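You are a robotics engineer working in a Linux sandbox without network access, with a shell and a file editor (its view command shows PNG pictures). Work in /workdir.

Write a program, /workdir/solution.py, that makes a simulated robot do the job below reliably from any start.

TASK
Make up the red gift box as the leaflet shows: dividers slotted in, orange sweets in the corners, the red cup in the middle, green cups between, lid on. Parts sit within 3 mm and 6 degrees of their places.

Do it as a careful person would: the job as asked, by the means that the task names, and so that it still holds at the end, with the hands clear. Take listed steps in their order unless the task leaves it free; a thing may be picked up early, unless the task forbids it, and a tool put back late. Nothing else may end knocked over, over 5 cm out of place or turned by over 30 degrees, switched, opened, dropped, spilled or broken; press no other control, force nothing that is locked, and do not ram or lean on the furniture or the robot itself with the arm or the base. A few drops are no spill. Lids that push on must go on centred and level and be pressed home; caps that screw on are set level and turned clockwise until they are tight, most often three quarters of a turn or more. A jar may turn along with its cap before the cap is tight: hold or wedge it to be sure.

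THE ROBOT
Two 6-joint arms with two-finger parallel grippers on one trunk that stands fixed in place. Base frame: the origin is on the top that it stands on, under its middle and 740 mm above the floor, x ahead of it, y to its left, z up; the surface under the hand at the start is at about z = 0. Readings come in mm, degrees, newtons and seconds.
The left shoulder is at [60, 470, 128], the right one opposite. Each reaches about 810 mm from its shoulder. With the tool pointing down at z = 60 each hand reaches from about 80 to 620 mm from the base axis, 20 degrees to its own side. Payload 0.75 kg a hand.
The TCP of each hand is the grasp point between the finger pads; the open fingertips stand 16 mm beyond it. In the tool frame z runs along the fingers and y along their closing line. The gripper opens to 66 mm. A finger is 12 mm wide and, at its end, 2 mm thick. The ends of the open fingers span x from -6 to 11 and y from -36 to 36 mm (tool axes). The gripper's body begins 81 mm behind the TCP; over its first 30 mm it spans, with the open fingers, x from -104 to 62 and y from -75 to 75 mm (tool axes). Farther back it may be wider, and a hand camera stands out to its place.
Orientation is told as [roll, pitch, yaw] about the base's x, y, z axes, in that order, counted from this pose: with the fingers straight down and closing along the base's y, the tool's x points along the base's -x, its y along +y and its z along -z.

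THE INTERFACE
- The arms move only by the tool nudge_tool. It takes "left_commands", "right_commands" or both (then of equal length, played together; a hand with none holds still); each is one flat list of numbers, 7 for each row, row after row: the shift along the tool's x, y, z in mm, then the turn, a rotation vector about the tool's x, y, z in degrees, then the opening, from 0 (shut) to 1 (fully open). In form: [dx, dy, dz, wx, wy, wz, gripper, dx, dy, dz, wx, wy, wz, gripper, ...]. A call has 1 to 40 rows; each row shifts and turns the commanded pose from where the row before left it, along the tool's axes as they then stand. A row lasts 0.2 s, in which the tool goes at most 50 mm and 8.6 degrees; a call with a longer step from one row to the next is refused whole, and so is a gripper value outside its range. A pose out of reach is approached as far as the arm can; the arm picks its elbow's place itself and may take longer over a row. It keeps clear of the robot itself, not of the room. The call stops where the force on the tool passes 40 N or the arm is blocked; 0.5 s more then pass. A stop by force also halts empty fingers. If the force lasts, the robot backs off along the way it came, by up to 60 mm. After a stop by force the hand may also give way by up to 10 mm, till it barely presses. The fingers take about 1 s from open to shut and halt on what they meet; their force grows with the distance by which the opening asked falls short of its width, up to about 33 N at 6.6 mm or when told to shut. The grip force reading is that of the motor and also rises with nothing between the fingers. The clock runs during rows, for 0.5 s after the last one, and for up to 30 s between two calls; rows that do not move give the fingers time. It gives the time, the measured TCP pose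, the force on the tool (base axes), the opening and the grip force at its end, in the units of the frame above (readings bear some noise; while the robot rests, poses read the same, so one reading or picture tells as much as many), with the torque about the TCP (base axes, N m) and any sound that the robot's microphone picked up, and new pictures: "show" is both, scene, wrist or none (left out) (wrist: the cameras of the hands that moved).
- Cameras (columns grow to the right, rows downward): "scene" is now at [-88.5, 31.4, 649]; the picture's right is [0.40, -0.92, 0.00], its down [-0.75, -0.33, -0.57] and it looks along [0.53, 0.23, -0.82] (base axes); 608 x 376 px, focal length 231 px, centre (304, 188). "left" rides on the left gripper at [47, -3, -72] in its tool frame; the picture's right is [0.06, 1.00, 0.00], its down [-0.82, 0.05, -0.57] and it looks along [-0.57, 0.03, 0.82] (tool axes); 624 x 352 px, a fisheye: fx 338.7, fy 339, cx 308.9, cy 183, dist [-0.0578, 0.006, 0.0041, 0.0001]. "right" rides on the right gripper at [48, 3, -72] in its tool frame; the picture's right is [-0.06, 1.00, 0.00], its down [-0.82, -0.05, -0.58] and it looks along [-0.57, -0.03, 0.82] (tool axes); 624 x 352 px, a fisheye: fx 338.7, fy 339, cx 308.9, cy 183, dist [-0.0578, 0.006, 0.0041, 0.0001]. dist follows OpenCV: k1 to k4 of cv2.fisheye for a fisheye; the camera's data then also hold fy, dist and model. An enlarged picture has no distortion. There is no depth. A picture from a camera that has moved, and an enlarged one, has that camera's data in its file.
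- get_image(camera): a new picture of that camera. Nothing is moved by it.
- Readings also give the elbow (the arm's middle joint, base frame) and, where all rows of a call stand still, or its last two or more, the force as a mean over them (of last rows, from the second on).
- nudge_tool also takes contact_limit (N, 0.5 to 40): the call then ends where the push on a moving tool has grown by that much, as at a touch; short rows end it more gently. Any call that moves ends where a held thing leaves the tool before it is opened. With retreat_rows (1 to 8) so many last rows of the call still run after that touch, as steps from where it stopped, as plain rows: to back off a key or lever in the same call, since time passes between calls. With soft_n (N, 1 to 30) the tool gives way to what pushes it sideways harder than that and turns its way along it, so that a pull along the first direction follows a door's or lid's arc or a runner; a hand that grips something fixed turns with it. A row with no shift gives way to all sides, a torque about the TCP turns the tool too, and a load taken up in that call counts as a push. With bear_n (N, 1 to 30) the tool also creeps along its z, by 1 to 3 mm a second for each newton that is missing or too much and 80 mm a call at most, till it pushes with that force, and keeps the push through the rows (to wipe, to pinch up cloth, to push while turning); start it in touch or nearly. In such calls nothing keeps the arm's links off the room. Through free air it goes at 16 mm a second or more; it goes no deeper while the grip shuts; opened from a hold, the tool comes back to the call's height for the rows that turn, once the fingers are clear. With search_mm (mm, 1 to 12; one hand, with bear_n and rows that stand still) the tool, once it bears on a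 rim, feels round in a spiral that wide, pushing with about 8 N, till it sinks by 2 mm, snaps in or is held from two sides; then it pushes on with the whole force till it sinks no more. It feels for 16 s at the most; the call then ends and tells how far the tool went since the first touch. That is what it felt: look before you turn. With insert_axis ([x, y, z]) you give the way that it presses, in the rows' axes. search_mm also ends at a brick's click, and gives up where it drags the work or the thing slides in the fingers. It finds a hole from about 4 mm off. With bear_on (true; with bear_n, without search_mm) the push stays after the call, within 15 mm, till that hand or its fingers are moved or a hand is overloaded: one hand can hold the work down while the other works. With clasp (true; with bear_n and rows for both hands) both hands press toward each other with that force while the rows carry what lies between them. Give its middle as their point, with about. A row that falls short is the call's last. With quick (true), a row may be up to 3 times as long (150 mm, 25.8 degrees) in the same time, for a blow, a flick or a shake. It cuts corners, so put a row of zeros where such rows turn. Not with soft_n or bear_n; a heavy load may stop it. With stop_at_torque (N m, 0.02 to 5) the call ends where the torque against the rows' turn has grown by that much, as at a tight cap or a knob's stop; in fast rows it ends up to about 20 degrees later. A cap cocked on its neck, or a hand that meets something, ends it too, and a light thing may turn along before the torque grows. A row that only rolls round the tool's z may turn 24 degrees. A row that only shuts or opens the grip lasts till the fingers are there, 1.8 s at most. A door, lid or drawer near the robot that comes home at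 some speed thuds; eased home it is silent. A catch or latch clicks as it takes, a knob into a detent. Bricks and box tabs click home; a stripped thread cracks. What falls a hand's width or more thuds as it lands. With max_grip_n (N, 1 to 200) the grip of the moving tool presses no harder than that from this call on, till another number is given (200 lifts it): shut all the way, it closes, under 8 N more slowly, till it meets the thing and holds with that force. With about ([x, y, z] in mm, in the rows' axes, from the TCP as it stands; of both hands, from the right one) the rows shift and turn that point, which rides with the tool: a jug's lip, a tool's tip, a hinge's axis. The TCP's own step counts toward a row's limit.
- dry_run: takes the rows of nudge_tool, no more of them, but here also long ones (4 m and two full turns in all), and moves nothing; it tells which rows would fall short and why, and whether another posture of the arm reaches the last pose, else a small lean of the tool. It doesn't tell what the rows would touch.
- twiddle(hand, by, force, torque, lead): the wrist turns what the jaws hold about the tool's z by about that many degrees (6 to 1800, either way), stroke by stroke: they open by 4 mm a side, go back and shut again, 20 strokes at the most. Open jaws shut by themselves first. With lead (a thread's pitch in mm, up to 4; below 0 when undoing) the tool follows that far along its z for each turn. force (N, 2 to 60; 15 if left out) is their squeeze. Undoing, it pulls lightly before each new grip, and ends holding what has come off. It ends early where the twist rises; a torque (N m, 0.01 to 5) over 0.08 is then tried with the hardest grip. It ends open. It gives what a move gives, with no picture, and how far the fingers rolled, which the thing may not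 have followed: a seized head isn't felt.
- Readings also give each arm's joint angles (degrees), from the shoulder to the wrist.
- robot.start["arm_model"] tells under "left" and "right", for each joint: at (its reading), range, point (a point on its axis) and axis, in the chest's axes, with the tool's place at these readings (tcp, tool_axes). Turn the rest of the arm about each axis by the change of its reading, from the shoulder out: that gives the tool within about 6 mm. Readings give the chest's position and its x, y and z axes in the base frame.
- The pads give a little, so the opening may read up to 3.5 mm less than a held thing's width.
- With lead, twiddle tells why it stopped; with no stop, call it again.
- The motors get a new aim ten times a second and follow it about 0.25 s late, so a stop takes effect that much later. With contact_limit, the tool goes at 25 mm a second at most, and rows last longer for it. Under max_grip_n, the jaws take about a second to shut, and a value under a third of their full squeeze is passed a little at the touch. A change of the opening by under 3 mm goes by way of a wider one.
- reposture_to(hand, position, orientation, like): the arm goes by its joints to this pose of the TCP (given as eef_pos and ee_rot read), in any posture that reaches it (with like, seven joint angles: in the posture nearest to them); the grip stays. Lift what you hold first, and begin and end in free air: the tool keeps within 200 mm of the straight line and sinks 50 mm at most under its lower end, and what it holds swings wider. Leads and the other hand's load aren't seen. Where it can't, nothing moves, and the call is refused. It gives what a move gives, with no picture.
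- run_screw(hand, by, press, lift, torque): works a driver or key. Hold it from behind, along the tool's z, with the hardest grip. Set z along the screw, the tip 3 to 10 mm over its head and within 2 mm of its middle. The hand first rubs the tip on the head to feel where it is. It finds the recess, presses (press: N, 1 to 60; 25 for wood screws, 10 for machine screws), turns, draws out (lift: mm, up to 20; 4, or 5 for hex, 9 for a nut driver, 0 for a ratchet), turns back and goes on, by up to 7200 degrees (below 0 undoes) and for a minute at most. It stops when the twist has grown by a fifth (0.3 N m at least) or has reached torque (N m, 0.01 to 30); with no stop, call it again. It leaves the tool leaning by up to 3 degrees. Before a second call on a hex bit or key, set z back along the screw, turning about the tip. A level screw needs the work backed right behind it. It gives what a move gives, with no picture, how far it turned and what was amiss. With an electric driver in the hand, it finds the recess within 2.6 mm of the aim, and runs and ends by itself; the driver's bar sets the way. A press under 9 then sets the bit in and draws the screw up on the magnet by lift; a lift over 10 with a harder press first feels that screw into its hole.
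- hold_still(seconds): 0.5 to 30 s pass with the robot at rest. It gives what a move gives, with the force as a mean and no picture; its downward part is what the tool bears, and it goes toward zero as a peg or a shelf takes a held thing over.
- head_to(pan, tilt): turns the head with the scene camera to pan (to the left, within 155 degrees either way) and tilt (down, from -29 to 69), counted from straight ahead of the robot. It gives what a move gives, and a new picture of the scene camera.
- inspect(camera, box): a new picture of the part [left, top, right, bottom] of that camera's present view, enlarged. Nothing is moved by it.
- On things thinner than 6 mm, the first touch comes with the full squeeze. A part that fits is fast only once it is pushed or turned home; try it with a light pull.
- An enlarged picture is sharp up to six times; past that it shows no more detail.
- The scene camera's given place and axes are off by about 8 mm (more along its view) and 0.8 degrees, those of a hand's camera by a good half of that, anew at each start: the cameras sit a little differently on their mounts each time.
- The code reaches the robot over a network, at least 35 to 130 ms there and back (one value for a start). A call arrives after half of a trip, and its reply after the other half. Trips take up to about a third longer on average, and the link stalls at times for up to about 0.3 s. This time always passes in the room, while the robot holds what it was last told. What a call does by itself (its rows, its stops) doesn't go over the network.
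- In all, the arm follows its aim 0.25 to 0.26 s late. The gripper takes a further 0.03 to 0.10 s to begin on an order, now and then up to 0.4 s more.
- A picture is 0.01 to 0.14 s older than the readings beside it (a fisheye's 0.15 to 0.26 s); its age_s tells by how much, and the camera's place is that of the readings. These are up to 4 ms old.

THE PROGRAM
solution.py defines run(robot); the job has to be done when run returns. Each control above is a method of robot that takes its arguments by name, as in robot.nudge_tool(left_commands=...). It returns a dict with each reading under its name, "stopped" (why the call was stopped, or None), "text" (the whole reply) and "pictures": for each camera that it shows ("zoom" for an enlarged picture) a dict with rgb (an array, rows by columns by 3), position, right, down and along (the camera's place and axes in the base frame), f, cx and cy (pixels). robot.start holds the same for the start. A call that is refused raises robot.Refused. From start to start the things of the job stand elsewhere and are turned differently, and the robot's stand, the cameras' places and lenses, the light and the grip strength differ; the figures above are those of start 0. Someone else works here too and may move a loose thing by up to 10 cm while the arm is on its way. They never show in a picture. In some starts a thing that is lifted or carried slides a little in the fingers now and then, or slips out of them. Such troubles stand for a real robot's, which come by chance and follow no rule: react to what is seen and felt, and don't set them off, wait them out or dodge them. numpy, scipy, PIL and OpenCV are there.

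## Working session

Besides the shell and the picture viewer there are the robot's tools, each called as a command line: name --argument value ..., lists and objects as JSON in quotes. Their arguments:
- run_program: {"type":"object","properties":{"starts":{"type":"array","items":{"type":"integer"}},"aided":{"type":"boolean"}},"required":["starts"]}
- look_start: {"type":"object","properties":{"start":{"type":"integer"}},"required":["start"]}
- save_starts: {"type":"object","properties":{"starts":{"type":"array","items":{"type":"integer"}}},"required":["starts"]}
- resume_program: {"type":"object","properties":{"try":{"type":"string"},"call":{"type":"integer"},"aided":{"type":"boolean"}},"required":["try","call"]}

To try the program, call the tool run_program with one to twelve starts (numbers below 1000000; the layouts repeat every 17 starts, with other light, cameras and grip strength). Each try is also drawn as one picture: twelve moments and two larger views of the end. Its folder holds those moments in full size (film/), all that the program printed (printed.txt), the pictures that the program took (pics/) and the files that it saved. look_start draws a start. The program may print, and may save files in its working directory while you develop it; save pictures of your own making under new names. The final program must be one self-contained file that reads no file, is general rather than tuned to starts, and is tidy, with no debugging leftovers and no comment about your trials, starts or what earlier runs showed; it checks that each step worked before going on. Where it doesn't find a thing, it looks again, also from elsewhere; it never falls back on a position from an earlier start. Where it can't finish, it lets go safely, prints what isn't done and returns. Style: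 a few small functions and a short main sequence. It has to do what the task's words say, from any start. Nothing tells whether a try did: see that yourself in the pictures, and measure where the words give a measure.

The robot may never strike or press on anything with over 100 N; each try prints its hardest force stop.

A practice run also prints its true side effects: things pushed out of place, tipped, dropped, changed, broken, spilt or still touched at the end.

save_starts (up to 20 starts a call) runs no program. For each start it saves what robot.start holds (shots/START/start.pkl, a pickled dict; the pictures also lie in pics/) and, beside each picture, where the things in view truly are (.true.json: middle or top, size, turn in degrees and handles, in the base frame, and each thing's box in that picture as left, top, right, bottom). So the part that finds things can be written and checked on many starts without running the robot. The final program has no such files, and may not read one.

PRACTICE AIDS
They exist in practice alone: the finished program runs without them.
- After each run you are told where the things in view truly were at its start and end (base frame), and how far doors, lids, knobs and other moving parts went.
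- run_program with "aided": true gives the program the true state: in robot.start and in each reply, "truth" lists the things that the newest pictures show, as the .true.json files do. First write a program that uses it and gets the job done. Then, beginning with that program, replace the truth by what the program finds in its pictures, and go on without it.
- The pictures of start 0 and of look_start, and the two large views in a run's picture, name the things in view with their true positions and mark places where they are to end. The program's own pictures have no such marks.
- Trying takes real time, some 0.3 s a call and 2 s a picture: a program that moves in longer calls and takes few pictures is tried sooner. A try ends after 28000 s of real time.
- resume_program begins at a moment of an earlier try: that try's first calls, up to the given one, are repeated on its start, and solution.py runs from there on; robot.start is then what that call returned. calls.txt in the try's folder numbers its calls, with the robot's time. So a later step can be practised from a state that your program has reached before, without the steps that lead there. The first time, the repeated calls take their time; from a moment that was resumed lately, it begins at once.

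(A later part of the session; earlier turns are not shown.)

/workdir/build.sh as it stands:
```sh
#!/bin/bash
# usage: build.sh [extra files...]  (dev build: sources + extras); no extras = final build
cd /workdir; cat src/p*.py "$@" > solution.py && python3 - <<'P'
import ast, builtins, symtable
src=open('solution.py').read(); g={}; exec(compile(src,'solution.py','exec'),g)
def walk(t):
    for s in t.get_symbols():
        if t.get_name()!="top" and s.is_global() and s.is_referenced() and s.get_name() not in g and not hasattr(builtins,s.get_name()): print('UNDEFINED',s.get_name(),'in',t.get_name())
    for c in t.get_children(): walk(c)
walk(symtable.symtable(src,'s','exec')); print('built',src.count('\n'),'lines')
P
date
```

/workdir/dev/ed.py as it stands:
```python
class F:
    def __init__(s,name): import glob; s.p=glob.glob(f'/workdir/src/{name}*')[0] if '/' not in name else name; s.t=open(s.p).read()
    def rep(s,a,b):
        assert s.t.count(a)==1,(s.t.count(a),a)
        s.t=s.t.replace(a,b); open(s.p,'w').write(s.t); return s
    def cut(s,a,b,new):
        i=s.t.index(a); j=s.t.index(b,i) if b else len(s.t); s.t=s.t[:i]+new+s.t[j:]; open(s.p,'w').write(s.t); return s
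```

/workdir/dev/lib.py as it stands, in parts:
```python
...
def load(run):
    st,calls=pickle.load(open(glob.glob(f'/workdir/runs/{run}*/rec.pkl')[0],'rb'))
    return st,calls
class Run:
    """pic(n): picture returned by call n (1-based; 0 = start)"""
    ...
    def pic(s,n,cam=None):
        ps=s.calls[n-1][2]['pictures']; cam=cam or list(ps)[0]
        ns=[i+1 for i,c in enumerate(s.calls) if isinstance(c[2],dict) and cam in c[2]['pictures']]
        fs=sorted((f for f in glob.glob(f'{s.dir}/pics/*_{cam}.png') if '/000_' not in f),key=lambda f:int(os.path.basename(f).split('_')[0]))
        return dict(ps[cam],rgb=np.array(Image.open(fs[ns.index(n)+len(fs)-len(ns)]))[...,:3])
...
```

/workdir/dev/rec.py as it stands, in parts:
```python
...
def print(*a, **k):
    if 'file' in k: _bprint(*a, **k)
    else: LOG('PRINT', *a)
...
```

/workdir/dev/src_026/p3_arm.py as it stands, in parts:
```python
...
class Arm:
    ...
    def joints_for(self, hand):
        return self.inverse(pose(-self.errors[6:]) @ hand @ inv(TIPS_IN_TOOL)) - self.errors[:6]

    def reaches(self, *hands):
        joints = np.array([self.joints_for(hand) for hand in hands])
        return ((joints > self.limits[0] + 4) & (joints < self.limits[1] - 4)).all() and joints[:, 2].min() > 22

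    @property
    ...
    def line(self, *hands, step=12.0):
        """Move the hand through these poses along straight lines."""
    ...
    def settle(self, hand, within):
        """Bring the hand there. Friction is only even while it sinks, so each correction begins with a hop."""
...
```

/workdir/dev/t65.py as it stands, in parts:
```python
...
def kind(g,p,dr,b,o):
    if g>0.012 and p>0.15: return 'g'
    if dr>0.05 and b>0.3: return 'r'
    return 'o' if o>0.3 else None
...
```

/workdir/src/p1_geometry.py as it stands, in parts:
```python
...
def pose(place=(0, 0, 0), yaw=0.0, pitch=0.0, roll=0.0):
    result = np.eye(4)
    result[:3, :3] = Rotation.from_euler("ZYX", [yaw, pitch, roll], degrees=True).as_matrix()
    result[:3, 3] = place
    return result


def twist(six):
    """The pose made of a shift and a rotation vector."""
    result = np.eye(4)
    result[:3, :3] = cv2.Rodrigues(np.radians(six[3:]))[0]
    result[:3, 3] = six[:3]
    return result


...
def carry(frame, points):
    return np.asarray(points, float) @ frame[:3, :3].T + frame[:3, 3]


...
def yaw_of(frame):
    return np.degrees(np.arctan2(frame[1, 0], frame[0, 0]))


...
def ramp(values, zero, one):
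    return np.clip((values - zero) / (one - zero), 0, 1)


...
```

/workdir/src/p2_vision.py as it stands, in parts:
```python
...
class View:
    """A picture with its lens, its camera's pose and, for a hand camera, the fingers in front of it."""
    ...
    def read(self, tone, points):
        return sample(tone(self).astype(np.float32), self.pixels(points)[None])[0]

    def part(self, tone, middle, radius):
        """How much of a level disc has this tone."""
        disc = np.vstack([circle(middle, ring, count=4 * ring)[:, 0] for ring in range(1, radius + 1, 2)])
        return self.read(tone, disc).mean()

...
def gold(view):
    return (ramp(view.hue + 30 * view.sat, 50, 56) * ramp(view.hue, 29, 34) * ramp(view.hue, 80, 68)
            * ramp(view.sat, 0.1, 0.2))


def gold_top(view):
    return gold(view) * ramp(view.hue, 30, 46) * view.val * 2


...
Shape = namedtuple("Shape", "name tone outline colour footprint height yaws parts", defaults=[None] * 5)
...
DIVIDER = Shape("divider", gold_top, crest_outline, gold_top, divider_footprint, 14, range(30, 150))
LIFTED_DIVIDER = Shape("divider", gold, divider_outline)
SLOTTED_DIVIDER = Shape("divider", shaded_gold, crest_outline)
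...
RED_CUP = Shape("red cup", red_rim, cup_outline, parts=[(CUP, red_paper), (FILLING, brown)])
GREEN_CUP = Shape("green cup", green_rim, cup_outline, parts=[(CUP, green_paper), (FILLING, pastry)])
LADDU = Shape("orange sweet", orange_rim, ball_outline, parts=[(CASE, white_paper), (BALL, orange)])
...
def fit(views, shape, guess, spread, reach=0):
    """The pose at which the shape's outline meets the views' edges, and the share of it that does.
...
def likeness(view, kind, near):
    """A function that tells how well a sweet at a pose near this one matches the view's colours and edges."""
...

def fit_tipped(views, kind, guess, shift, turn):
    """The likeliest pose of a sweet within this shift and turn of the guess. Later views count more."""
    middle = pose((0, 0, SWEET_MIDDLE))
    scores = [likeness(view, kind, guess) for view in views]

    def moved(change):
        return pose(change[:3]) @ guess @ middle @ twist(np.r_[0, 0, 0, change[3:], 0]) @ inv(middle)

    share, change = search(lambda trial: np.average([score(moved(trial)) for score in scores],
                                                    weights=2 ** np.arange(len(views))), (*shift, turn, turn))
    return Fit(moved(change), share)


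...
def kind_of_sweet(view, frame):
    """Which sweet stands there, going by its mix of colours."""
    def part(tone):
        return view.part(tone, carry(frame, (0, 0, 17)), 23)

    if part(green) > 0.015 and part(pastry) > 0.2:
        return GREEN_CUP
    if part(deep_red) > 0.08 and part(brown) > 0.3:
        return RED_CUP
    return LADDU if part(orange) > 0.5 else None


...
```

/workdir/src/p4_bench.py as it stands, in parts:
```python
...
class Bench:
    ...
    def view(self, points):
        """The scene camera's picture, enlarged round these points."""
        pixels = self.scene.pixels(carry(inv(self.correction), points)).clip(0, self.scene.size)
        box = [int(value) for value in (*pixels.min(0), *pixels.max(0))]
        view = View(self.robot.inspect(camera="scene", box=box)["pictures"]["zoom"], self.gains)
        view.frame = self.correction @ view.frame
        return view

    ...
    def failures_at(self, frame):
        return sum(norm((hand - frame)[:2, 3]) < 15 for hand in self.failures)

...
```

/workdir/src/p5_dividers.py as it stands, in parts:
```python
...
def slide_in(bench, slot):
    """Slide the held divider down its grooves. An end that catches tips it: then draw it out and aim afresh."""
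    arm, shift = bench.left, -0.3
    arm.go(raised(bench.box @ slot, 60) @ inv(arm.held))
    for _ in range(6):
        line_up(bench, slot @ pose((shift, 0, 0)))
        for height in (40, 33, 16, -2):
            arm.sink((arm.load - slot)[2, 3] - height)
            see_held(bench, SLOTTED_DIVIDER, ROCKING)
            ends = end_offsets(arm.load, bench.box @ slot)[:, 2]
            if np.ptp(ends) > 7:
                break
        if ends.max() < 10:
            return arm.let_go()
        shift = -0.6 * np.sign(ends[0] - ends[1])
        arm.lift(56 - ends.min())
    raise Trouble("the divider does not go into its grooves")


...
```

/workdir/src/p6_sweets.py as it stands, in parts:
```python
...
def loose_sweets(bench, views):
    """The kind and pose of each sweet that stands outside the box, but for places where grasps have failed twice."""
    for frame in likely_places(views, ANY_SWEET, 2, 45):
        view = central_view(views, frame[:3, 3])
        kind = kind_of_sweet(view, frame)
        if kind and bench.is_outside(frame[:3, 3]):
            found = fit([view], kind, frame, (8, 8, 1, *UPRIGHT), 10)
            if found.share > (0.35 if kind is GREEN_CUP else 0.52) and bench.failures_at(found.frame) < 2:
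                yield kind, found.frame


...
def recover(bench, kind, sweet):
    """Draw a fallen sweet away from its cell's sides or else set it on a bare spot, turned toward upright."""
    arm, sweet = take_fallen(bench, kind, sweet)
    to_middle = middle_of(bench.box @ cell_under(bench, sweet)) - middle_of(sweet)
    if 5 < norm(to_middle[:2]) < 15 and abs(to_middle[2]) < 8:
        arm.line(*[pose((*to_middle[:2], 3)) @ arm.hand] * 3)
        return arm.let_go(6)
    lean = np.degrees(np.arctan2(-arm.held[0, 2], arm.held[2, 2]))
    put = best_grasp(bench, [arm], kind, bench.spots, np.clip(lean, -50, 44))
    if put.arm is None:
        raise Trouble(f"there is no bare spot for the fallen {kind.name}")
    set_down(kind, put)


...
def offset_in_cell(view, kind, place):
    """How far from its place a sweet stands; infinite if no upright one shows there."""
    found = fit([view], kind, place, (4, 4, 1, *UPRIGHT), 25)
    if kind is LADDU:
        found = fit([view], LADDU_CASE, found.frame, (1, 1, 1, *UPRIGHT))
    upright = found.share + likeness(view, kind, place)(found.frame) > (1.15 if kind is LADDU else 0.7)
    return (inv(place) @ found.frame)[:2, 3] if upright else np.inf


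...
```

```bash
cd /workdir && cat > dev/t70.py <<'E'
exec(open('/workdir/dev/lib.py').read())
from multiprocessing import Pool
D=pickle.load(open('/tmp/lineup.pkl','rb')); np.set_printoptions(precision=2)
V={'cur':gold,
 'a':lambda v: ramp(v.hue+30*v.sat,47,52)*ramp(v.hue,22,28)*ramp(v.hue,80,68)*ramp(v.sat,.1,.2),
 'b':lambda v: np.maximum(gold(v),ramp(v.sat,.54,.66)*ramp(abs(v.hue-36),14,8)),
 'c':lambda v: np.maximum(gold(v),ramp(v.sat,.45,.7)*ramp(abs(v.hue-36),18,8)),
}
def one(i):
    run,c,vs,g,true,box=D[i]; vs=[View(*v) for v in vs]; loc=inv(box)@g; n=(2 if abs(yaw_of(loc))<45 else 0)
    n+= (loc[1,3]>0) if n else (loc[0,3]>0); out=[]
    rng=np.random.default_rng(i); g=g@twist(rng.normal(size=6)*(1.5,1.5,1.5,0,1,.7))
    for k in sys.argv[1:]:
        sh=LIFTED_DIVIDER._replace(tone=V[k]); r=max((fit(vs,sh,g@pose(pitch=p),(6,6,6,1,4,3),12) for p in (0,-5,5)),key=lambda r:r.share)
        e=carry(inv(true)@r.frame,[(90,0,0),(-90,0,0)]); out.append((n,r.share,e[:,0].mean(),*e[:,1]))
    return out
cv2.setNumThreads(1)
with Pool(2) as p: A=np.array(p.map(one,range(len(D))))
for j,k in enumerate(sys.argv[1:]):
    for n in range(4):
        B=A[A[:,j,0]==n,j]; print(k,n,'share',np.percentile(B[:,1],[0,10,50]),'bias',np.median(B[:,2:],0),'std',B[:,2:].std(0),'max',abs(B[:,2:]).max(0))
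    print([(D[i][0],D[i][1],A[i,j,2:].round(1).tolist()) for i in np.flatnonzero(abs(A[:,j,2:]).max(1)>3.2)])
E
time OMP_NUM_THREADS=1 python dev/t70.py cur a b c
```

```text
cur 0 share [0.64 0.71 0.75] bias [-0.05 -0.98  0.42] std [0.53 1.03 0.73] max [1.56 3.37 2.21]
cur 1 share [0.58 0.69 0.8 ] bias [-0.02 -0.13  0.67] std [0.43 0.81 0.93] max [1.  2.4 2.7]
cur 2 share [0.33 0.39 0.59] bias [ 0.63  0.06 -0.01] std [0.62 2.38 0.75] max [1.74 8.02 1.63]
cur 3 share [0.37 0.45 0.53] bias [0.47 0.25 0.07] std [0.71 1.82 0.77] max [2.78 8.43 1.86]
[('020_start54', 171, [-0.2, -4.2, -0.4]), ('020_start54', 208, [0.6, -6.9, -0.3]), ('022_start77', 75, [-0.5, -3.4, 0.3]), ('023_start88', 187, [-0.5, -4.0, 0.4]), ('023_start91', 193, [0.2, -5.4, -0.9]), ('023_start91', 223, [0.4, -6.7, -0.9]), ('023_start91', 271, [0.6, -8.0, -1.6]), ('026_start183', 175, [0.5, -6.2, 0.2]), ('030_start196', 266, [0.6, 7.8, -0.2]), ('030_start196', 301, [0.8, 8.4, 0.4]), ('030_start196', 341, [1.4, 5.9, 1.1]), ('030_start200', 190, [0.8, -7.4, 0.4])]
a 0 share [0.64 0.73 0.77] bias [-0.01 -0.47  0.36] std [0.49 0.86 0.74] max [1.06 2.34 2.1 ]
a 1 share [0.79 0.8  0.86] bias [ 0.05 -0.01  0.59] std [0.43 0.76 0.88] max [1.04 2.34 2.5 ]
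a 2 share [0.45 0.59 0.62] bias [-0.12 -0.3   0.  ] std [0.61 0.9  0.78] max [1.71 2.1  1.87]
a 3 share [0.56 0.58 0.62] bias [-0.02 -0.07  0.01] std [0.59 0.88 0.76] max [2.15 3.26 1.83]
[('026_start148', 243, [1.4, 3.3, -1.5])]
b 0 share [0.65 0.73 0.77] bias [ 0.01 -0.42  0.34] std [0.49 0.86 0.73] max [1.08 2.29 2.1 ]
b 1 share [0.79 0.81 0.87] bias [ 0.08 -0.03  0.58] std [0.43 0.75 0.85] max [1.06 2.3  2.37]
b 2 share [0.53 0.6  0.64] bias [-0.2  -0.47 -0.03] std [0.59 0.92 0.79] max [1.67 2.16 1.85]
b 3 share [0.55 0.58 0.61] bias [-0.03 -0.15  0.01] std [0.49 0.82 0.76] max [1.2  2.18 1.87]
[]
c 0 share [0.64 0.73 0.78] bias [ 0.01 -0.41  0.39] std [0.49 0.86 0.72] max [1.08 2.25 2.09]
c 1 share [0.79 0.81 0.87] bias [ 0.08 -0.04  0.55] std [0.43 0.75 0.85] max [1.06 2.27 2.34]
c 2 share [0.56 0.59 0.64] bias [-0.26 -0.41 -0.02] std [0.51 0.78 0.78] max [1.5  1.96 1.85]
c 3 share [0.56 0.59 0.62] bias [-0.06 -0.15  0.02] std [0.49 0.82 0.76] max [1.04 2.17 1.9 ]
[]
real	1m27.965s
user	2m41.778s
sys	0m0.553s
```

```bash
cd /workdir && cp -r src dev/src_030 && python - <<'E'
exec(open('dev/ed.py').read())
F('p2').rep('''def gold_top(view):''','''def gold_face(view):
    return np.maximum(gold(view), ramp(view.sat, 0.45, 0.7) * ramp(abs(view.hue - 36), 18, 8))


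def gold_top(view):''').rep('Shape("divider", gold, divider_outline)','Shape("divider", gold_face, divider_outline)'
).rep('''    if part(green) > 0.015 and part(pastry) > 0.2:
        return GREEN_CUP
    if part(deep_red) > 0.08 and part(brown) > 0.3:
        return RED_CUP
    return LADDU if part(orange) > 0.5 else None
''','''    if part(green) > 0.012 and part(pastry) > 0.15:
        return GREEN_CUP
    if part(deep_red) > 0.05 and part(brown) > 0.3:
        return RED_CUP
    return LADDU if part(orange) > 0.3 else None
''').rep('''def fit_tipped(''','''def stands_upright(view, kind, found):
    """Whether the edges and the colours together are those of an upright sweet of this kind."""
    return found.share + likeness(view, kind, found.frame)(found.frame) > (1.15 if kind is LADDU else 0.65)


def fit_tipped(''')
F('p6').rep('''            if found.share > (0.35 if kind is GREEN_CUP else 0.52) and bench.failures_at(found.frame) < 2:
                yield kind, found.frame''','''            outlined = found.share > (0.48 if kind is LADDU else 0.3)
            if outlined and stands_upright(view, kind, found) and bench.failures_at(found.frame) < 2:
                yield kind, found.frame''').rep('''    upright = found.share + likeness(view, kind, place)(found.frame) > (1.15 if kind is LADDU else 0.7)
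    return (inv(place) @ found.frame)[:2, 3] if upright else np.inf''','''    return (inv(place) @ found.frame)[:2, 3] if stands_upright(view, kind, found) else np.inf'''
).rep('''        arm.line(*[pose((*to_middle[:2], 3)) @ arm.hand] * 3)
''','''        arm.settle(pose((*to_middle[:2], 3)) @ arm.hand, (1.5, 1.5, 2))
''')
F('p5').rep('''            if np.ptp(ends) > 7:
''','''            if np.ptp(ends) > 7 or ends.max() > height + 4.5:
''')
F('p3').rep('''        joints = np.array([self.joints_for(hand) for hand in hands])
        return ((joints > self.limits[0] + 4) & (joints < self.limits[1] - 4)).all() and joints[:, 2].min() > 22
''','''        """Whether these poses keep all joints off their ends, and the elbow and the wrist bent."""
        joints = np.array([self.joints_for(hand) for hand in hands])
        return ((joints > self.limits[0] + 4) & (joints < self.limits[1] - 4)).all() and joints[:, 2::2].min() > 22
''')
E
cat > dev/t71.py <<'E'
# in-cell upright scores vs truth
exec(open('/workdir/dev/lib.py').read())
N={'RED_CUP':'cup of fried coils','GREEN_CUP':'cup of fried rings'}; out=[]
for run in sorted(sum((glob.glob('/workdir/runs/%s*'%a) for a in sys.argv[1:]),[])):
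    R=Run(os.path.basename(run)); fs=pickle.load(open(R.dir+'/fits.pkl','rb'))
    for k,f in enumerate(fs):
        if f[0] in N and tuple(f[2][:3])==(4,4,1):
            c,g,fr,fi=f[5][0]; v=View(R.pic(c),g,fr,fi); kind=globals()[f[0]]; r=fit([v],kind,f[1],f[2],f[3])
            T=[t for t in R.calls[c-1][2].get('truth') or [] if t['name']==N[f[0]]]
            t=min(T,key=lambda t:norm(t['centre']-r.frame[:3,3]),default=None)
            out.append((round(float(r.share+likeness(v,kind,r.frame)(r.frame)),2),os.path.basename(run),c,t and (int(norm((t['centre']-r.frame[:3,3])[:2])),t['centre'][2],t['tilt'])))
print(len(out)); [print(o) for o in sorted(out)[:16]]
E
python dev/t71.py 023 025 026 027 028 029 030
```

```text
Traceback (most recent call last):
  File "/workdir/dev/t71.py", line 5, in <module>
    R=Run(os.path.basename(run)); fs=pickle.load(open(R.dir+'/fits.pkl','rb'))
                                                 ~~~~^^^^^^^^^^^^^^^^^^^^^^^^
FileNotFoundError: [Errno 2] No such file or directory: '/workdir/runs/027_start148/fits.pkl'
```

```bash
cd /workdir && python dev/t71.py 023 025 026 028 029 030
```

```text
152
(0.83, '023_start99', 382, None)
(0.92, '026_start213', 395, (10, 22.0, 0))
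(0.92, '030_start199', 641, None)
(0.97, '023_start111', 359, (10, 22.0, 0))
(0.97, '026_start165', 352, (19, 22.0, 0))
(0.98, '026_start213', 363, (11, 22.0, 0))
(0.99, '023_start92', 387, None)
(0.99, '026_start196', 453, (7, 22.0, 0))
(1.02, '026_start179', 388, (8, 22.0, 0))
(1.02, '029_start148', 315, None)
(1.02, '030_start166', 570, None)
(1.04, '026_start196', 383, (6, 22.0, 0))
(1.05, '026_start179', 417, (9, 22.0, 0))
(1.07, '023_start90', 400, (16, 22.0, 0))
(1.07, '026_start162', 331, (15, 22.0, 0))
(1.08, '023_start96', 408, None)
```

```bash
cd /workdir && ./build.sh dev/rec.py
```

```text
built 1542 lines
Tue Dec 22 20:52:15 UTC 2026
```

run_program --starts '[196,199,200,91,221,222,223,224,225,226,228,229]' --aided true

```text
start 196: the program ran to its end; ended at 886 s after 665 calls; force stops 0; side effects: none; picture: runs/031_start196/film.png
truly, at the start (base frame, mm): 
truly, at the end (base frame, mm): red gift box middle [262.0, 7.0, 26.0], turned -95.0 degrees; gold divider middle [291.0, 4.0, 20.0], turned -95.0 degrees; gold divider middle [232.0, 9.0, 20.0], turned -95.0 degrees; gold divider middle [264.0, 36.0, 20.0], turned -5.0 degrees; gold divider middle [259.0, -23.0, 20.0], turned -5.0 degrees; orange laddu middle [325.0, 60.0, 25.0], turned -171.0 degrees; orange laddu middle [199.0, -47.0, 25.0], turned 15.0 degrees; orange laddu middle [206.0, 70.0, 25.0], turned 120.0 degrees; orange laddu middle [316.0, -56.0, 25.0], turned 104.0 degrees; cup of fried rings middle [321.0, 1.0, 22.0], turned -82.0 degrees; cup of fried rings middle [267.0, 65.0, 22.0], turned -178.0 degrees; cup of fried rings middle [257.0, -53.0, 22.0], turned 51.0 degrees; cup of fried rings middle [203.0, 11.0, 22.0], turned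 -128.0 degrees; cup of fried coils middle [262.0, 8.0, 22.0], turned -88.0 degrees; window lid middle [263.0, 6.0, 63.0], turned -95.0 degrees; brass barrel middle [335.0, -465.0, 57.0], turned -90.0 degrees

start 199: the program ran to its end; ended at 834 s after 663 calls; force stops 0; side effects: none; picture: runs/031_start199/film.png
truly, at the start (base frame, mm): 
truly, at the end (base frame, mm): red gift box middle [316.0, 11.0, 26.0], turned 93.0 degrees; gold divider middle [287.0, 9.0, 20.0], turned -88.0 degrees; gold divider middle [346.0, 12.0, 20.0], turned -88.0 degrees; gold divider middle [317.0, -19.0, 20.0], turned 3.0 degrees; gold divider middle [315.0, 40.0, 20.0], turned 3.0 degrees; orange laddu middle [377.0, -47.0, 25.0], turned -84.0 degrees; orange laddu middle [255.0, 68.0, 25.0], turned 39.0 degrees; orange laddu middle [260.0, -50.0, 25.0], turned -57.0 degrees; orange laddu middle [372.0, 71.0, 25.0], turned 46.0 degrees; cup of fried rings middle [320.0, -48.0, 22.0], turned 117.0 degrees; cup of fried rings middle [376.0, 14.0, 22.0], turned -92.0 degrees; cup of fried rings middle [256.0, 8.0, 22.0], turned 125.0 degrees; cup of fried rings middle [314.0, 71.0, 22.0], turned 175.0 degrees; cup of fried coils middle [317.0, 12.0, 22.0], turned -116.0 degrees; window lid middle [317.0, 11.0, 63.0], turned -87.0 degrees; brass barrel middle [335.0, -465.0, 57.0], turned -90.0 degrees

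start 200: the program ran to its end; ended at 789 s after 597 calls; force stops 0; side effects: none; picture: runs/031_start200/film.png
truly, at the start (base frame, mm): 
truly, at the end (base frame, mm): red gift box middle [341.0, 3.0, 26.0], turned -82.0 degrees; gold divider middle [370.0, 7.0, 20.0], turned -82.0 degrees; gold divider middle [311.0, -1.0, 20.0], turned -82.0 degrees; gold divider middle [337.0, 32.0, 20.0], turned 8.0 degrees; gold divider middle [345.0, -27.0, 20.0], turned 8.0 degrees; orange laddu middle [392.0, 68.0, 25.0], turned 48.0 degrees; orange laddu middle [407.0, -48.0, 25.0], turned -166.0 degrees; orange laddu middle [290.0, -63.0, 25.0], turned 147.0 degrees; orange laddu middle [275.0, 55.0, 25.0], turned 78.0 degrees; cup of fried rings middle [349.0, -56.0, 22.0], turned 44.0 degrees; cup of fried rings middle [282.0, -5.0, 22.0], turned -41.0 degrees; cup of fried rings middle [400.0, 10.0, 22.0], turned 103.0 degrees; cup of fried rings middle [334.0, 62.0, 22.0], turned -158.0 degrees; cup of fried coils middle [341.0, 2.0, 22.0], turned 39.0 degrees; window lid middle [341.0, 3.0, 63.0], turned -82.0 degrees; brass barrel middle [335.0, -465.0, 57.0], turned -90.0 degrees

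start 91: the program ran to its end; ended at 790 s after 618 calls; force stops 0; side effects: none; picture: runs/031_start91/film.png
truly, at the start (base frame, mm): red gift box middle [344.0, -2.0, 26.0], turned -87.0 degrees; gold divider middle [213.0, 224.0, 22.0], turned -85.0 degrees; gold divider middle [249.0, 228.0, 22.0], turned -85.0 degrees; gold divider middle [285.0, 231.0, 22.0], turned -85.0 degrees; gold divider middle [321.0, 234.0, 22.0], turned -85.0 degrees; orange laddu middle [92.0, -49.0, 19.0], turned -63.0 degrees; orange laddu middle [309.0, -239.0, 23.0], turned 131.0 degrees; orange laddu middle [473.0, -412.0, 19.0], turned 11.0 degrees; orange laddu middle [45.0, -256.0, 19.0], turned 163.0 degrees; cup of fried rings middle [76.0, -133.0, 16.0], turned -133.0 degrees; cup of fried rings middle [313.0, -310.0, 20.0], turned -35.0 degrees; cup of fried rings middle [278.0, -151.0, 20.0], turned -132.0 degrees; cup of fried rings middle [386.0, -237.0, 20.0], turned 59.0 degrees; cup of fried coils middle [386.0, -310.0, 20.0], turned 106.0 degrees; window lid middle [465.0, 225.0, 17.0], turned -93.0 degrees; square steel tray middle [313.0, -237.0, 6.0], turned -90.0 degrees
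truly, at the end (base frame, mm):

start 221: the program ran to its end; ended at 843 s after 646 calls; force stops 0; side effects: none; picture: runs/031_start221/film.png
truly, at the start (base frame, mm): red gift box middle [322.0, 109.0, 26.0], turned -93.0 degrees; gold divider middle [237.0, 340.0, 22.0], turned -88.0 degrees; gold divider middle [273.0, 341.0, 22.0], turned -88.0 degrees; gold divider middle [309.0, 343.0, 22.0], turned -88.0 degrees; gold divider middle [345.0, 344.0, 22.0], turned -88.0 degrees; orange laddu middle [272.0, -95.0, 23.0], turned -43.0 degrees; orange laddu middle [189.0, -241.0, 19.0], turned 164.0 degrees; orange laddu middle [271.0, -209.0, 23.0], turned -175.0 degrees; orange laddu middle [399.0, -49.0, 23.0], turned -144.0 degrees; cup of fried rings middle [82.0, 102.0, 16.0], turned -165.0 degrees; cup of fried rings middle [344.0, -207.0, 20.0], turned -34.0 degrees; cup of fried rings middle [413.0, -121.0, 20.0], turned 33.0 degrees; cup of fried rings middle [188.0, -117.0, 16.0], turned 165.0 degrees; cup of fried coils middle [417.0, -206.0, 20.0], turned 107.0 degrees; window lid middle [490.0, 328.0, 17.0], turned -89.0 degrees; square steel tray middle [342.0, -134.0, 6.0], turned -89.0 degrees
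truly, at the end (base frame, mm): red gift box middle [321.0, 109.0, 26.0], turned -93.0 degrees; gold divider middle [351.0, 107.0, 20.0], turned -93.0 degrees; gold divider middle [292.0, 110.0, 20.0], turned -93.0 degrees; gold divider middle [323.0, 138.0, 20.0], turned -3.0 degrees; gold divider middle [320.0, 80.0, 20.0], turned -3.0 degrees; orange laddu middle [383.0, 163.0, 25.0], turned 16.0 degrees; orange laddu middle [267.0, 171.0, 25.0], turned -172.0 degrees; orange laddu middle [261.0, 52.0, 25.0], turned -119.0 degrees; orange laddu middle [376.0, 46.0, 25.0], turned -121.0 degrees; cup of fried rings middle [326.0, 167.0, 22.0], turned 158.0 degrees; cup of fried rings middle [318.0, 50.0, 22.0], turned 22.0 degrees; cup of fried rings middle [263.0, 111.0, 22.0], turned -145.0 degrees; cup of fried rings middle [380.0, 105.0, 22.0], turned -18.0 degrees; cup of fried coils middle [322.0, 109.0, 22.0], turned 148.0 degrees; window lid middle [322.0, 108.0, 63.0], turned -93.0 degrees; red handwheel middle [380.0, 486.0, 38.0], turned -180.0 degrees

start 222: the program ran to its end; ended at 816 s after 622 calls; force stops 0; side effects: none; picture: runs/031_start222/film.png
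truly, at the start (base frame, mm): red gift box middle [340.0, 14.0, 26.0], turned -88.0 degrees; gold divider middle [208.0, 241.0, 22.0], turned -89.0 degrees; gold divider middle [244.0, 242.0, 22.0], turned -89.0 degrees; gold divider middle [280.0, 243.0, 22.0], turned -89.0 degrees; gold divider middle [316.0, 244.0, 22.0], turned -89.0 degrees; orange laddu middle [184.0, -24.0, 19.0], turned 21.0 degrees; orange laddu middle [243.0, -169.0, 23.0], turned -22.0 degrees; orange laddu middle [241.0, -232.0, 23.0], turned 2.0 degrees; orange laddu middle [316.0, -152.0, 23.0], turned -129.0 degrees; cup of fried rings middle [134.0, -251.0, 16.0], turned 30.0 degrees; cup of fried rings middle [317.0, -298.0, 20.0], turned -35.0 degrees; cup of fried rings middle [516.0, -382.0, 16.0], turned 142.0 degrees; cup of fried rings middle [389.0, -225.0, 20.0], turned 59.0 degrees; cup of fried coils middle [390.0, -298.0, 20.0], turned 106.0 degrees; window lid middle [465.0, 237.0, 17.0], turned -92.0 degrees; square steel tray middle [316.0, -225.0, 6.0], turned -90.0 degrees
truly, at the end (base frame, mm): red gift box middle [339.0, 14.0, 26.0], turned -87.0 degrees; gold divider middle [369.0, 15.0, 20.0], turned -87.0 degrees; gold divider middle [310.0, 13.0, 20.0], turned -87.0 degrees; gold divider middle [338.0, 43.0, 20.0], turned 3.0 degrees; gold divider middle [341.0, -16.0, 20.0], turned 3.0 degrees; orange laddu middle [284.0, -48.0, 25.0], turned 49.0 degrees; orange laddu middle [402.0, -42.0, 25.0], turned 85.0 degrees; orange laddu middle [395.0, 75.0, 25.0], turned 151.0 degrees; orange laddu middle [278.0, 69.0, 25.0], turned 111.0 degrees; cup of fried rings middle [398.0, 16.0, 22.0], turned -148.0 degrees; cup of fried rings middle [342.0,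 -45.0, 22.0], turned 11.0 degrees; cup of fried rings middle [280.0, 11.0, 22.0], turned -19.0 degrees; cup of fried rings middle [337.0, 74.0, 22.0], turned 167.0 degrees; cup of fried coils middle [339.0, 13.0, 22.0], turned 5.0 degrees; window lid middle [340.0, 14.0, 63.0], turned -87.0 degrees; brass barrel middle [335.0, -465.0, 57.0], turned -90.0 degrees

start 223: the program ran to its end; ended at 974 s after 695 calls; force stops 0; side effects: none; picture: runs/031_start223/film.png
truly, at the start (base frame, mm): red gift box middle [305.0, 61.0, 26.0], turned -94.0 degrees; gold divider middle [275.0, 295.0, 22.0], turned -96.0 degrees; gold divider middle [311.0, 291.0, 22.0], turned -96.0 degrees; gold divider middle [347.0, 288.0, 22.0], turned -96.0 degrees; gold divider middle [383.0, 284.0, 22.0], turned -96.0 degrees; orange laddu middle [129.0, -140.0, 19.0], turned -68.0 degrees; orange laddu middle [159.0, -293.0, 19.0], turned 19.0 degrees; orange laddu middle [262.0, -252.0, 23.0], turned 179.0 degrees; orange laddu middle [427.0, -111.0, 23.0], turned 133.0 degrees; cup of fried rings middle [99.0, -45.0, 16.0], turned 172.0 degrees; cup of fried rings middle [466.0, -378.0, 16.0], turned -9.0 degrees; cup of fried rings middle [407.0, -275.0, 20.0], turned 168.0 degrees; cup of fried rings middle [327.0, -231.0, 20.0], turned -118.0 degrees; cup of fried coils middle [404.0, -197.0, 20.0], turned 28.0 degrees; window lid middle [539.0, 267.0, 17.0], turned -90.0 degrees; square steel tray middle [341.0, -185.0, 6.0], turned -95.0 degrees
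truly, at the end (base frame, mm): red gift box middle [306.0, 61.0, 26.0], turned -94.0 degrees; gold divider middle [335.0, 59.0, 20.0], turned -94.0 degrees; gold divider middle [277.0, 63.0, 20.0], turned -94.0 degrees; gold divider middle [304.0, 32.0, 20.0], turned -4.0 degrees; gold divider middle [308.0, 90.0, 20.0], turned -4.0 degrees; orange laddu middle [368.0, 116.0, 25.0], turned 110.0 degrees; orange laddu middle [251.0, 124.0, 25.0], turned -59.0 degrees; orange laddu middle [359.0, -2.0, 25.0], turned -74.0 degrees; orange laddu middle [245.0, 7.0, 25.0], turned 93.0 degrees; cup of fried rings middle [364.0, 57.0, 22.0], turned 15.0 degrees; cup of fried rings middle [247.0, 65.0, 22.0], turned -178.0 degrees; cup of fried rings middle [302.0, 2.0, 22.0], turned -174.0 degrees; cup of fried rings middle [310.0, 121.0, 22.0], turned 42.0 degrees; cup of fried coils middle [305.0, 60.0, 22.0], turned -125.0 degrees; window lid middle [307.0, 60.0, 63.0], turned -94.0 degrees; brass barrel middle [335.0, -415.0, 57.0], turned -90.0 degrees

start 224: the program ran to its end; ended at 656 s after 549 calls; force stops 0; side effects: gb divider2 is still touched; picture: runs/031_start224/film.png
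truly, at the start (base frame, mm): red gift box middle [325.0, -9.0, 26.0], turned -89.0 degrees; gold divider middle [211.0, 236.0, 22.0], turned -94.0 degrees; gold divider middle [247.0, 233.0, 22.0], turned -94.0 degrees; gold divider middle [283.0, 231.0, 22.0], turned -94.0 degrees; gold divider middle [319.0, 228.0, 22.0], turned -94.0 degrees; orange laddu middle [119.0, -24.0, 19.0], turned -166.0 degrees; orange laddu middle [285.0, -201.0, 23.0], turned 38.0 degrees; orange laddu middle [122.0, -208.0, 19.0], turned 150.0 degrees; orange laddu middle [150.0, -109.0, 19.0], turned 94.0 degrees; cup of fried rings middle [79.0, -310.0, 16.0], turned 37.0 degrees; cup of fried rings middle [281.0, -283.0, 20.0], turned -30.0 degrees; cup of fried rings middle [383.0, -175.0, 20.0], turned 11.0 degrees; cup of fried rings middle [382.0, -248.0, 20.0], turned 58.0 degrees; cup of fried coils middle [466.0, -400.0, 16.0], turned 130.0 degrees; window lid middle [519.0, 205.0, 17.0], turned -91.0 degrees; brass barrel middle [335.0, -465.0, 57.0], turned -90.0 degrees
truly, at the end (base frame, mm): red gift box middle [355.0, 65.0, 26.0], turned -86.0 degrees; gold divider middle [384.0, 68.0, 20.0], turned -86.0 degrees; gold divider middle [308.0, 62.0, 27.0], turned -68.0 degrees; gold divider middle [422.0, 108.0, 140.0], turned -78.0 degrees; gold divider middle [317.0, 253.0, 22.0], turned -92.0 degrees; orange laddu middle [119.0, -24.0, 19.0], turned -166.0 degrees; orange laddu middle [285.0, -201.0, 23.0], turned 38.0 degrees; orange laddu middle [122.0, -208.0, 19.0], turned 150.0 degrees; orange laddu middle [150.0, -109.0, 19.0], turned 94.0 degrees; cup of fried rings middle [79.0, -310.0, 16.0], turned 37.0 degrees; cup of fried rings middle [281.0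, -283.0, 20.0], turned -30.0 degrees; cup of fried rings middle [383.0, -175.0, 20.0], turned 11.0 degrees; cup of fried rings middle [382.0, -248.0, 20.0], turned 58.0 degrees; cup of fried coils middle [466.0, -400.0, 16.0], turned 130.0 degrees; window lid middle [525.0, 247.0, 17.0], turned -106.0 degrees; square steel tray middle [309.0, -247.0, 6.0], turned -91.0 degrees

start 225: the program ran to its end; ended at 749 s after 572 calls; force stops 0; side effects: none; picture: runs/031_start225/film.png
truly, at the start (base frame, mm): red gift box middle [305.0, 45.0, 26.0], turned -90.0 degrees; gold divider middle [132.0, 283.0, 22.0], turned -109.0 degrees; gold divider middle [166.0, 271.0, 22.0], turned -109.0 degrees; gold divider middle [200.0, 260.0, 22.0], turned -109.0 degrees; gold divider middle [234.0, 248.0, 22.0], turned -109.0 degrees; orange laddu middle [240.0, -114.0, 23.0], turned 90.0 degrees; orange laddu middle [240.0, -187.0, 23.0], turned 137.0 degrees; orange laddu middle [454.0, -348.0, 19.0], turned -1.0 degrees; orange laddu middle [140.0, 16.0, 19.0], turned -128.0 degrees; cup of fried rings middle [383.0, -247.0, 20.0], turned -53.0 degrees; cup of fried rings middle [159.0, -278.0, 16.0], turned 48.0 degrees; cup of fried rings middle [161.0, 131.0, 16.0], turned 169.0 degrees; cup of fried rings middle [277.0, -260.0, 20.0], turned -140.0 degrees; cup of fried coils middle [70.0, -56.0, 16.0], turned -175.0 degrees; window lid middle [511.0, 289.0, 17.0], turned -91.0 degrees; square steel tray middle [313.0, -187.0, 6.0], turned -90.0 degrees
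truly, at the end (base frame, mm): red gift box middle [305.0, 45.0, 26.0], turned -90.0 degrees; gold divider middle [335.0, 46.0, 20.0], turned -90.0 degrees; gold divider middle [276.0, 45.0, 20.0], turned -90.0 degrees; gold divider middle [305.0, 75.0, 20.0], turned 0.0 degrees; gold divider middle [305.0, 15.0, 20.0], turned 0.0 degrees; orange laddu middle [365.0, -13.0, 25.0], turned 155.0 degrees; orange laddu middle [363.0, 105.0, 25.0], turned -47.0 degrees; orange laddu middle [246.0, -13.0, 25.0], turned -84.0 degrees; orange laddu middle [247.0, 105.0, 25.0], turned -83.0 degrees; cup of fried rings middle [247.0, 44.0, 22.0], turned 142.0 degrees; cup of fried rings middle [363.0, 45.0, 22.0], turned -146.0 degrees; cup of fried rings middle [305.0, 104.0, 22.0], turned 162.0 degrees; cup of fried rings middle [305.0, -14.0, 22.0], turned -96.0 degrees; cup of fried coils middle [305.0, 45.0, 22.0], turned 125.0 degrees; window lid middle [306.0, 46.0, 63.0], turned -90.0 degrees; brass barrel middle [335.0, -415.0, 57.0], turned -90.0 degrees

start 226: the program ran to its end; ended at 1213 s after 811 calls; force stops 1, the hardest at 42 N; side effects: none; picture: runs/031_start226/film.png
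truly, at the start (base frame, mm): red gift box middle [323.0, -12.0, 26.0], turned -90.0 degrees; gold divider middle [168.0, 239.0, 22.0], turned -100.0 degrees; gold divider middle [204.0, 233.0, 22.0], turned -100.0 degrees; gold divider middle [239.0, 227.0, 22.0], turned -100.0 degrees; gold divider middle [275.0, 220.0, 22.0], turned -100.0 degrees; orange laddu middle [94.0, -67.0, 19.0], turned -121.0 degrees; orange laddu middle [240.0, -237.0, 23.0], turned 137.0 degrees; orange laddu middle [499.0, -392.0, 19.0], turned 146.0 degrees; orange laddu middle [111.0, 79.0, 19.0], turned 63.0 degrees; cup of fried rings middle [108.0, -348.0, 16.0], turned 145.0 degrees; cup of fried rings middle [63.0, -268.0, 16.0], turned -117.0 degrees; cup of fried rings middle [357.0, -170.0, 20.0], turned 161.0 degrees; cup of fried rings middle [386.0, -237.0, 20.0], turned 59.0 degrees; cup of fried coils middle [97.0, -164.0, 16.0], turned -49.0 degrees; window lid middle [471.0, 233.0, 17.0], turned -176.0 degrees; red handwheel middle [380.0, 386.0, 38.0], turned -180.0 degrees
truly, at the end (base frame, mm): red gift box middle [325.0, -10.0, 26.0], turned -91.0 degrees; gold divider middle [355.0, -10.0, 20.0], turned -90.0 degrees; gold divider middle [296.0, -10.0, 20.0], turned -91.0 degrees; gold divider middle [325.0, 19.0, 20.0], turned 0.0 degrees; gold divider middle [324.0, -39.0, 20.0], turned 0.0 degrees; orange laddu middle [267.0, 49.0, 25.0], turned -174.0 degrees; orange laddu middle [384.0, 48.0, 25.0], turned -43.0 degrees; orange laddu middle [267.0, -68.0, 25.0], turned 71.0 degrees; orange laddu middle [385.0, -69.0, 25.0], turned -132.0 degrees; cup of fried rings middle [267.0, -10.0, 22.0], turned 56.0 degrees; cup of fried rings middle [326.0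, -69.0, 22.0], turned -73.0 degrees; cup of fried rings middle [384.0, -10.0, 22.0], turned -65.0 degrees; cup of fried rings middle [325.0, 48.0, 22.0], turned -107.0 degrees; cup of fried coils middle [325.0, -10.0, 22.0], turned 75.0 degrees; window lid middle [326.0, -10.0, 63.0], turned 180.0 degrees; brass barrel middle [335.0, -465.0, 57.0], turned -90.0 degrees

start 228: the program ran to its end; ended at 756 s after 599 calls; force stops 0; side effects: none; picture: runs/031_start228/film.png
truly, at the start (base frame, mm): red gift box middle [290.0, 61.0, 26.0], turned -89.0 degrees; gold divider middle [133.0, 285.0, 22.0], turned -95.0 degrees; gold divider middle [169.0, 282.0, 22.0], turned -95.0 degrees; gold divider middle [205.0, 279.0, 22.0], turned -95.0 degrees; gold divider middle [240.0, 276.0, 22.0], turned -95.0 degrees; orange laddu middle [126.0, 18.0, 19.0], turned -27.0 degrees; orange laddu middle [51.0, -166.0, 19.0], turned 99.0 degrees; orange laddu middle [147.0, -50.0, 19.0], turned 98.0 degrees; orange laddu middle [437.0, -6.0, 19.0], turned -81.0 degrees; cup of fried rings middle [238.0, -194.0, 20.0], turned 40.0 degrees; cup of fried rings middle [359.0, -114.0, 20.0], turned -82.0 degrees; cup of fried rings middle [460.0, -322.0, 16.0], turned -83.0 degrees; cup of fried rings middle [153.0, -144.0, 16.0], turned 139.0 degrees; cup of fried coils middle [386.0, -260.0, 20.0], turned 106.0 degrees; window lid middle [472.0, 287.0, 17.0], turned -91.0 degrees; square steel tray middle [313.0, -187.0, 6.0], turned -90.0 degrees
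truly, at the end (base frame, mm): red gift box middle [289.0, 58.0, 26.0], turned -90.0 degrees; gold divider middle [319.0, 58.0, 20.0], turned -90.0 degrees; gold divider middle [260.0, 58.0, 20.0], turned -90.0 degrees; gold divider middle [289.0, 87.0, 20.0], turned 0.0 degrees; gold divider middle [289.0, 28.0, 20.0], turned 0.0 degrees; orange laddu middle [231.0, 117.0, 25.0], turned -45.0 degrees; orange laddu middle [230.0, -1.0, 25.0], turned 120.0 degrees; orange laddu middle [348.0, 0.0, 25.0], turned -11.0 degrees; orange laddu middle [347.0, 117.0, 25.0], turned -32.0 degrees; cup of fried rings middle [348.0, 59.0, 22.0], turned -166.0 degrees; cup of fried rings middle [290.0, -1.0, 22.0], turned -49.0 degrees; cup of fried rings middle [230.0, 57.0, 22.0], turned 111.0 degrees; cup of fried rings middle [290.0, 116.0, 22.0], turned -32.0 degrees; cup of fried coils middle [289.0, 57.0, 22.0], turned -44.0 degrees; window lid middle [289.0, 58.0, 63.0], turned -90.0 degrees; brass barrel middle [335.0, -415.0, 57.0], turned -90.0 degrees

start 229: the program ran to its end; ended at 894 s after 686 calls; force stops 0; side effects: none; picture: runs/031_start229/film.png
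truly, at the start (base frame, mm): red gift box middle [318.0, 67.0, 26.0], turned -90.0 degrees; gold divider middle [163.0, 261.0, 22.0], turned -73.0 degrees; gold divider middle [197.0, 272.0, 22.0], turned -73.0 degrees; gold divider middle [232.0, 282.0, 22.0], turned -73.0 degrees; gold divider middle [266.0, 293.0, 22.0], turned -73.0 degrees; orange laddu middle [150.0, 102.0, 19.0], turned -99.0 degrees; orange laddu middle [113.0, -268.0, 19.0], turned -63.0 degrees; orange laddu middle [240.0, -188.0, 23.0], turned -162.0 degrees; orange laddu middle [102.0, -1.0, 19.0], turned 118.0 degrees; cup of fried rings middle [249.0, -124.0, 20.0], turned -19.0 degrees; cup of fried rings middle [376.0, -185.0, 20.0], turned -176.0 degrees; cup of fried rings middle [461.0, -77.0, 16.0], turned -85.0 degrees; cup of fried rings middle [77.0, -191.0, 16.0], turned 119.0 degrees; cup of fried coils middle [490.0, -357.0, 16.0], turned -109.0 degrees; window lid middle [470.0, 283.0, 17.0], turned -93.0 degrees; square steel tray middle [313.0, -187.0, 6.0], turned -90.0 degrees
truly, at the end (base frame, mm): red gift box middle [317.0, 62.0, 26.0], turned -90.0 degrees; gold divider middle [347.0, 62.0, 20.0], turned -90.0 degrees; gold divider middle [288.0, 61.0, 20.0], turned -90.0 degrees; gold divider middle [317.0, 32.0, 20.0], turned 0.0 degrees; gold divider middle [316.0, 91.0, 20.0], turned 1.0 degrees; orange laddu middle [374.0, 120.0, 25.0], turned 143.0 degrees; orange laddu middle [259.0, 1.0, 25.0], turned 20.0 degrees; orange laddu middle [258.0, 119.0, 25.0], turned 134.0 degrees; orange laddu middle [375.0, 3.0, 25.0], turned -103.0 degrees; cup of fried rings middle [376.0, 62.0, 22.0], turned 147.0 degrees; cup of fried rings middle [317.0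, 122.0, 22.0], turned -35.0 degrees; cup of fried rings middle [257.0, 61.0, 22.0], turned 64.0 degrees; cup of fried rings middle [318.0, 3.0, 22.0], turned -131.0 degrees; cup of fried coils middle [317.0, 61.0, 22.0], turned 19.0 degrees; window lid middle [317.0, 62.0, 63.0], turned -90.0 degrees; brass barrel middle [335.0, -415.0, 57.0], turned -90.0 degrees
```

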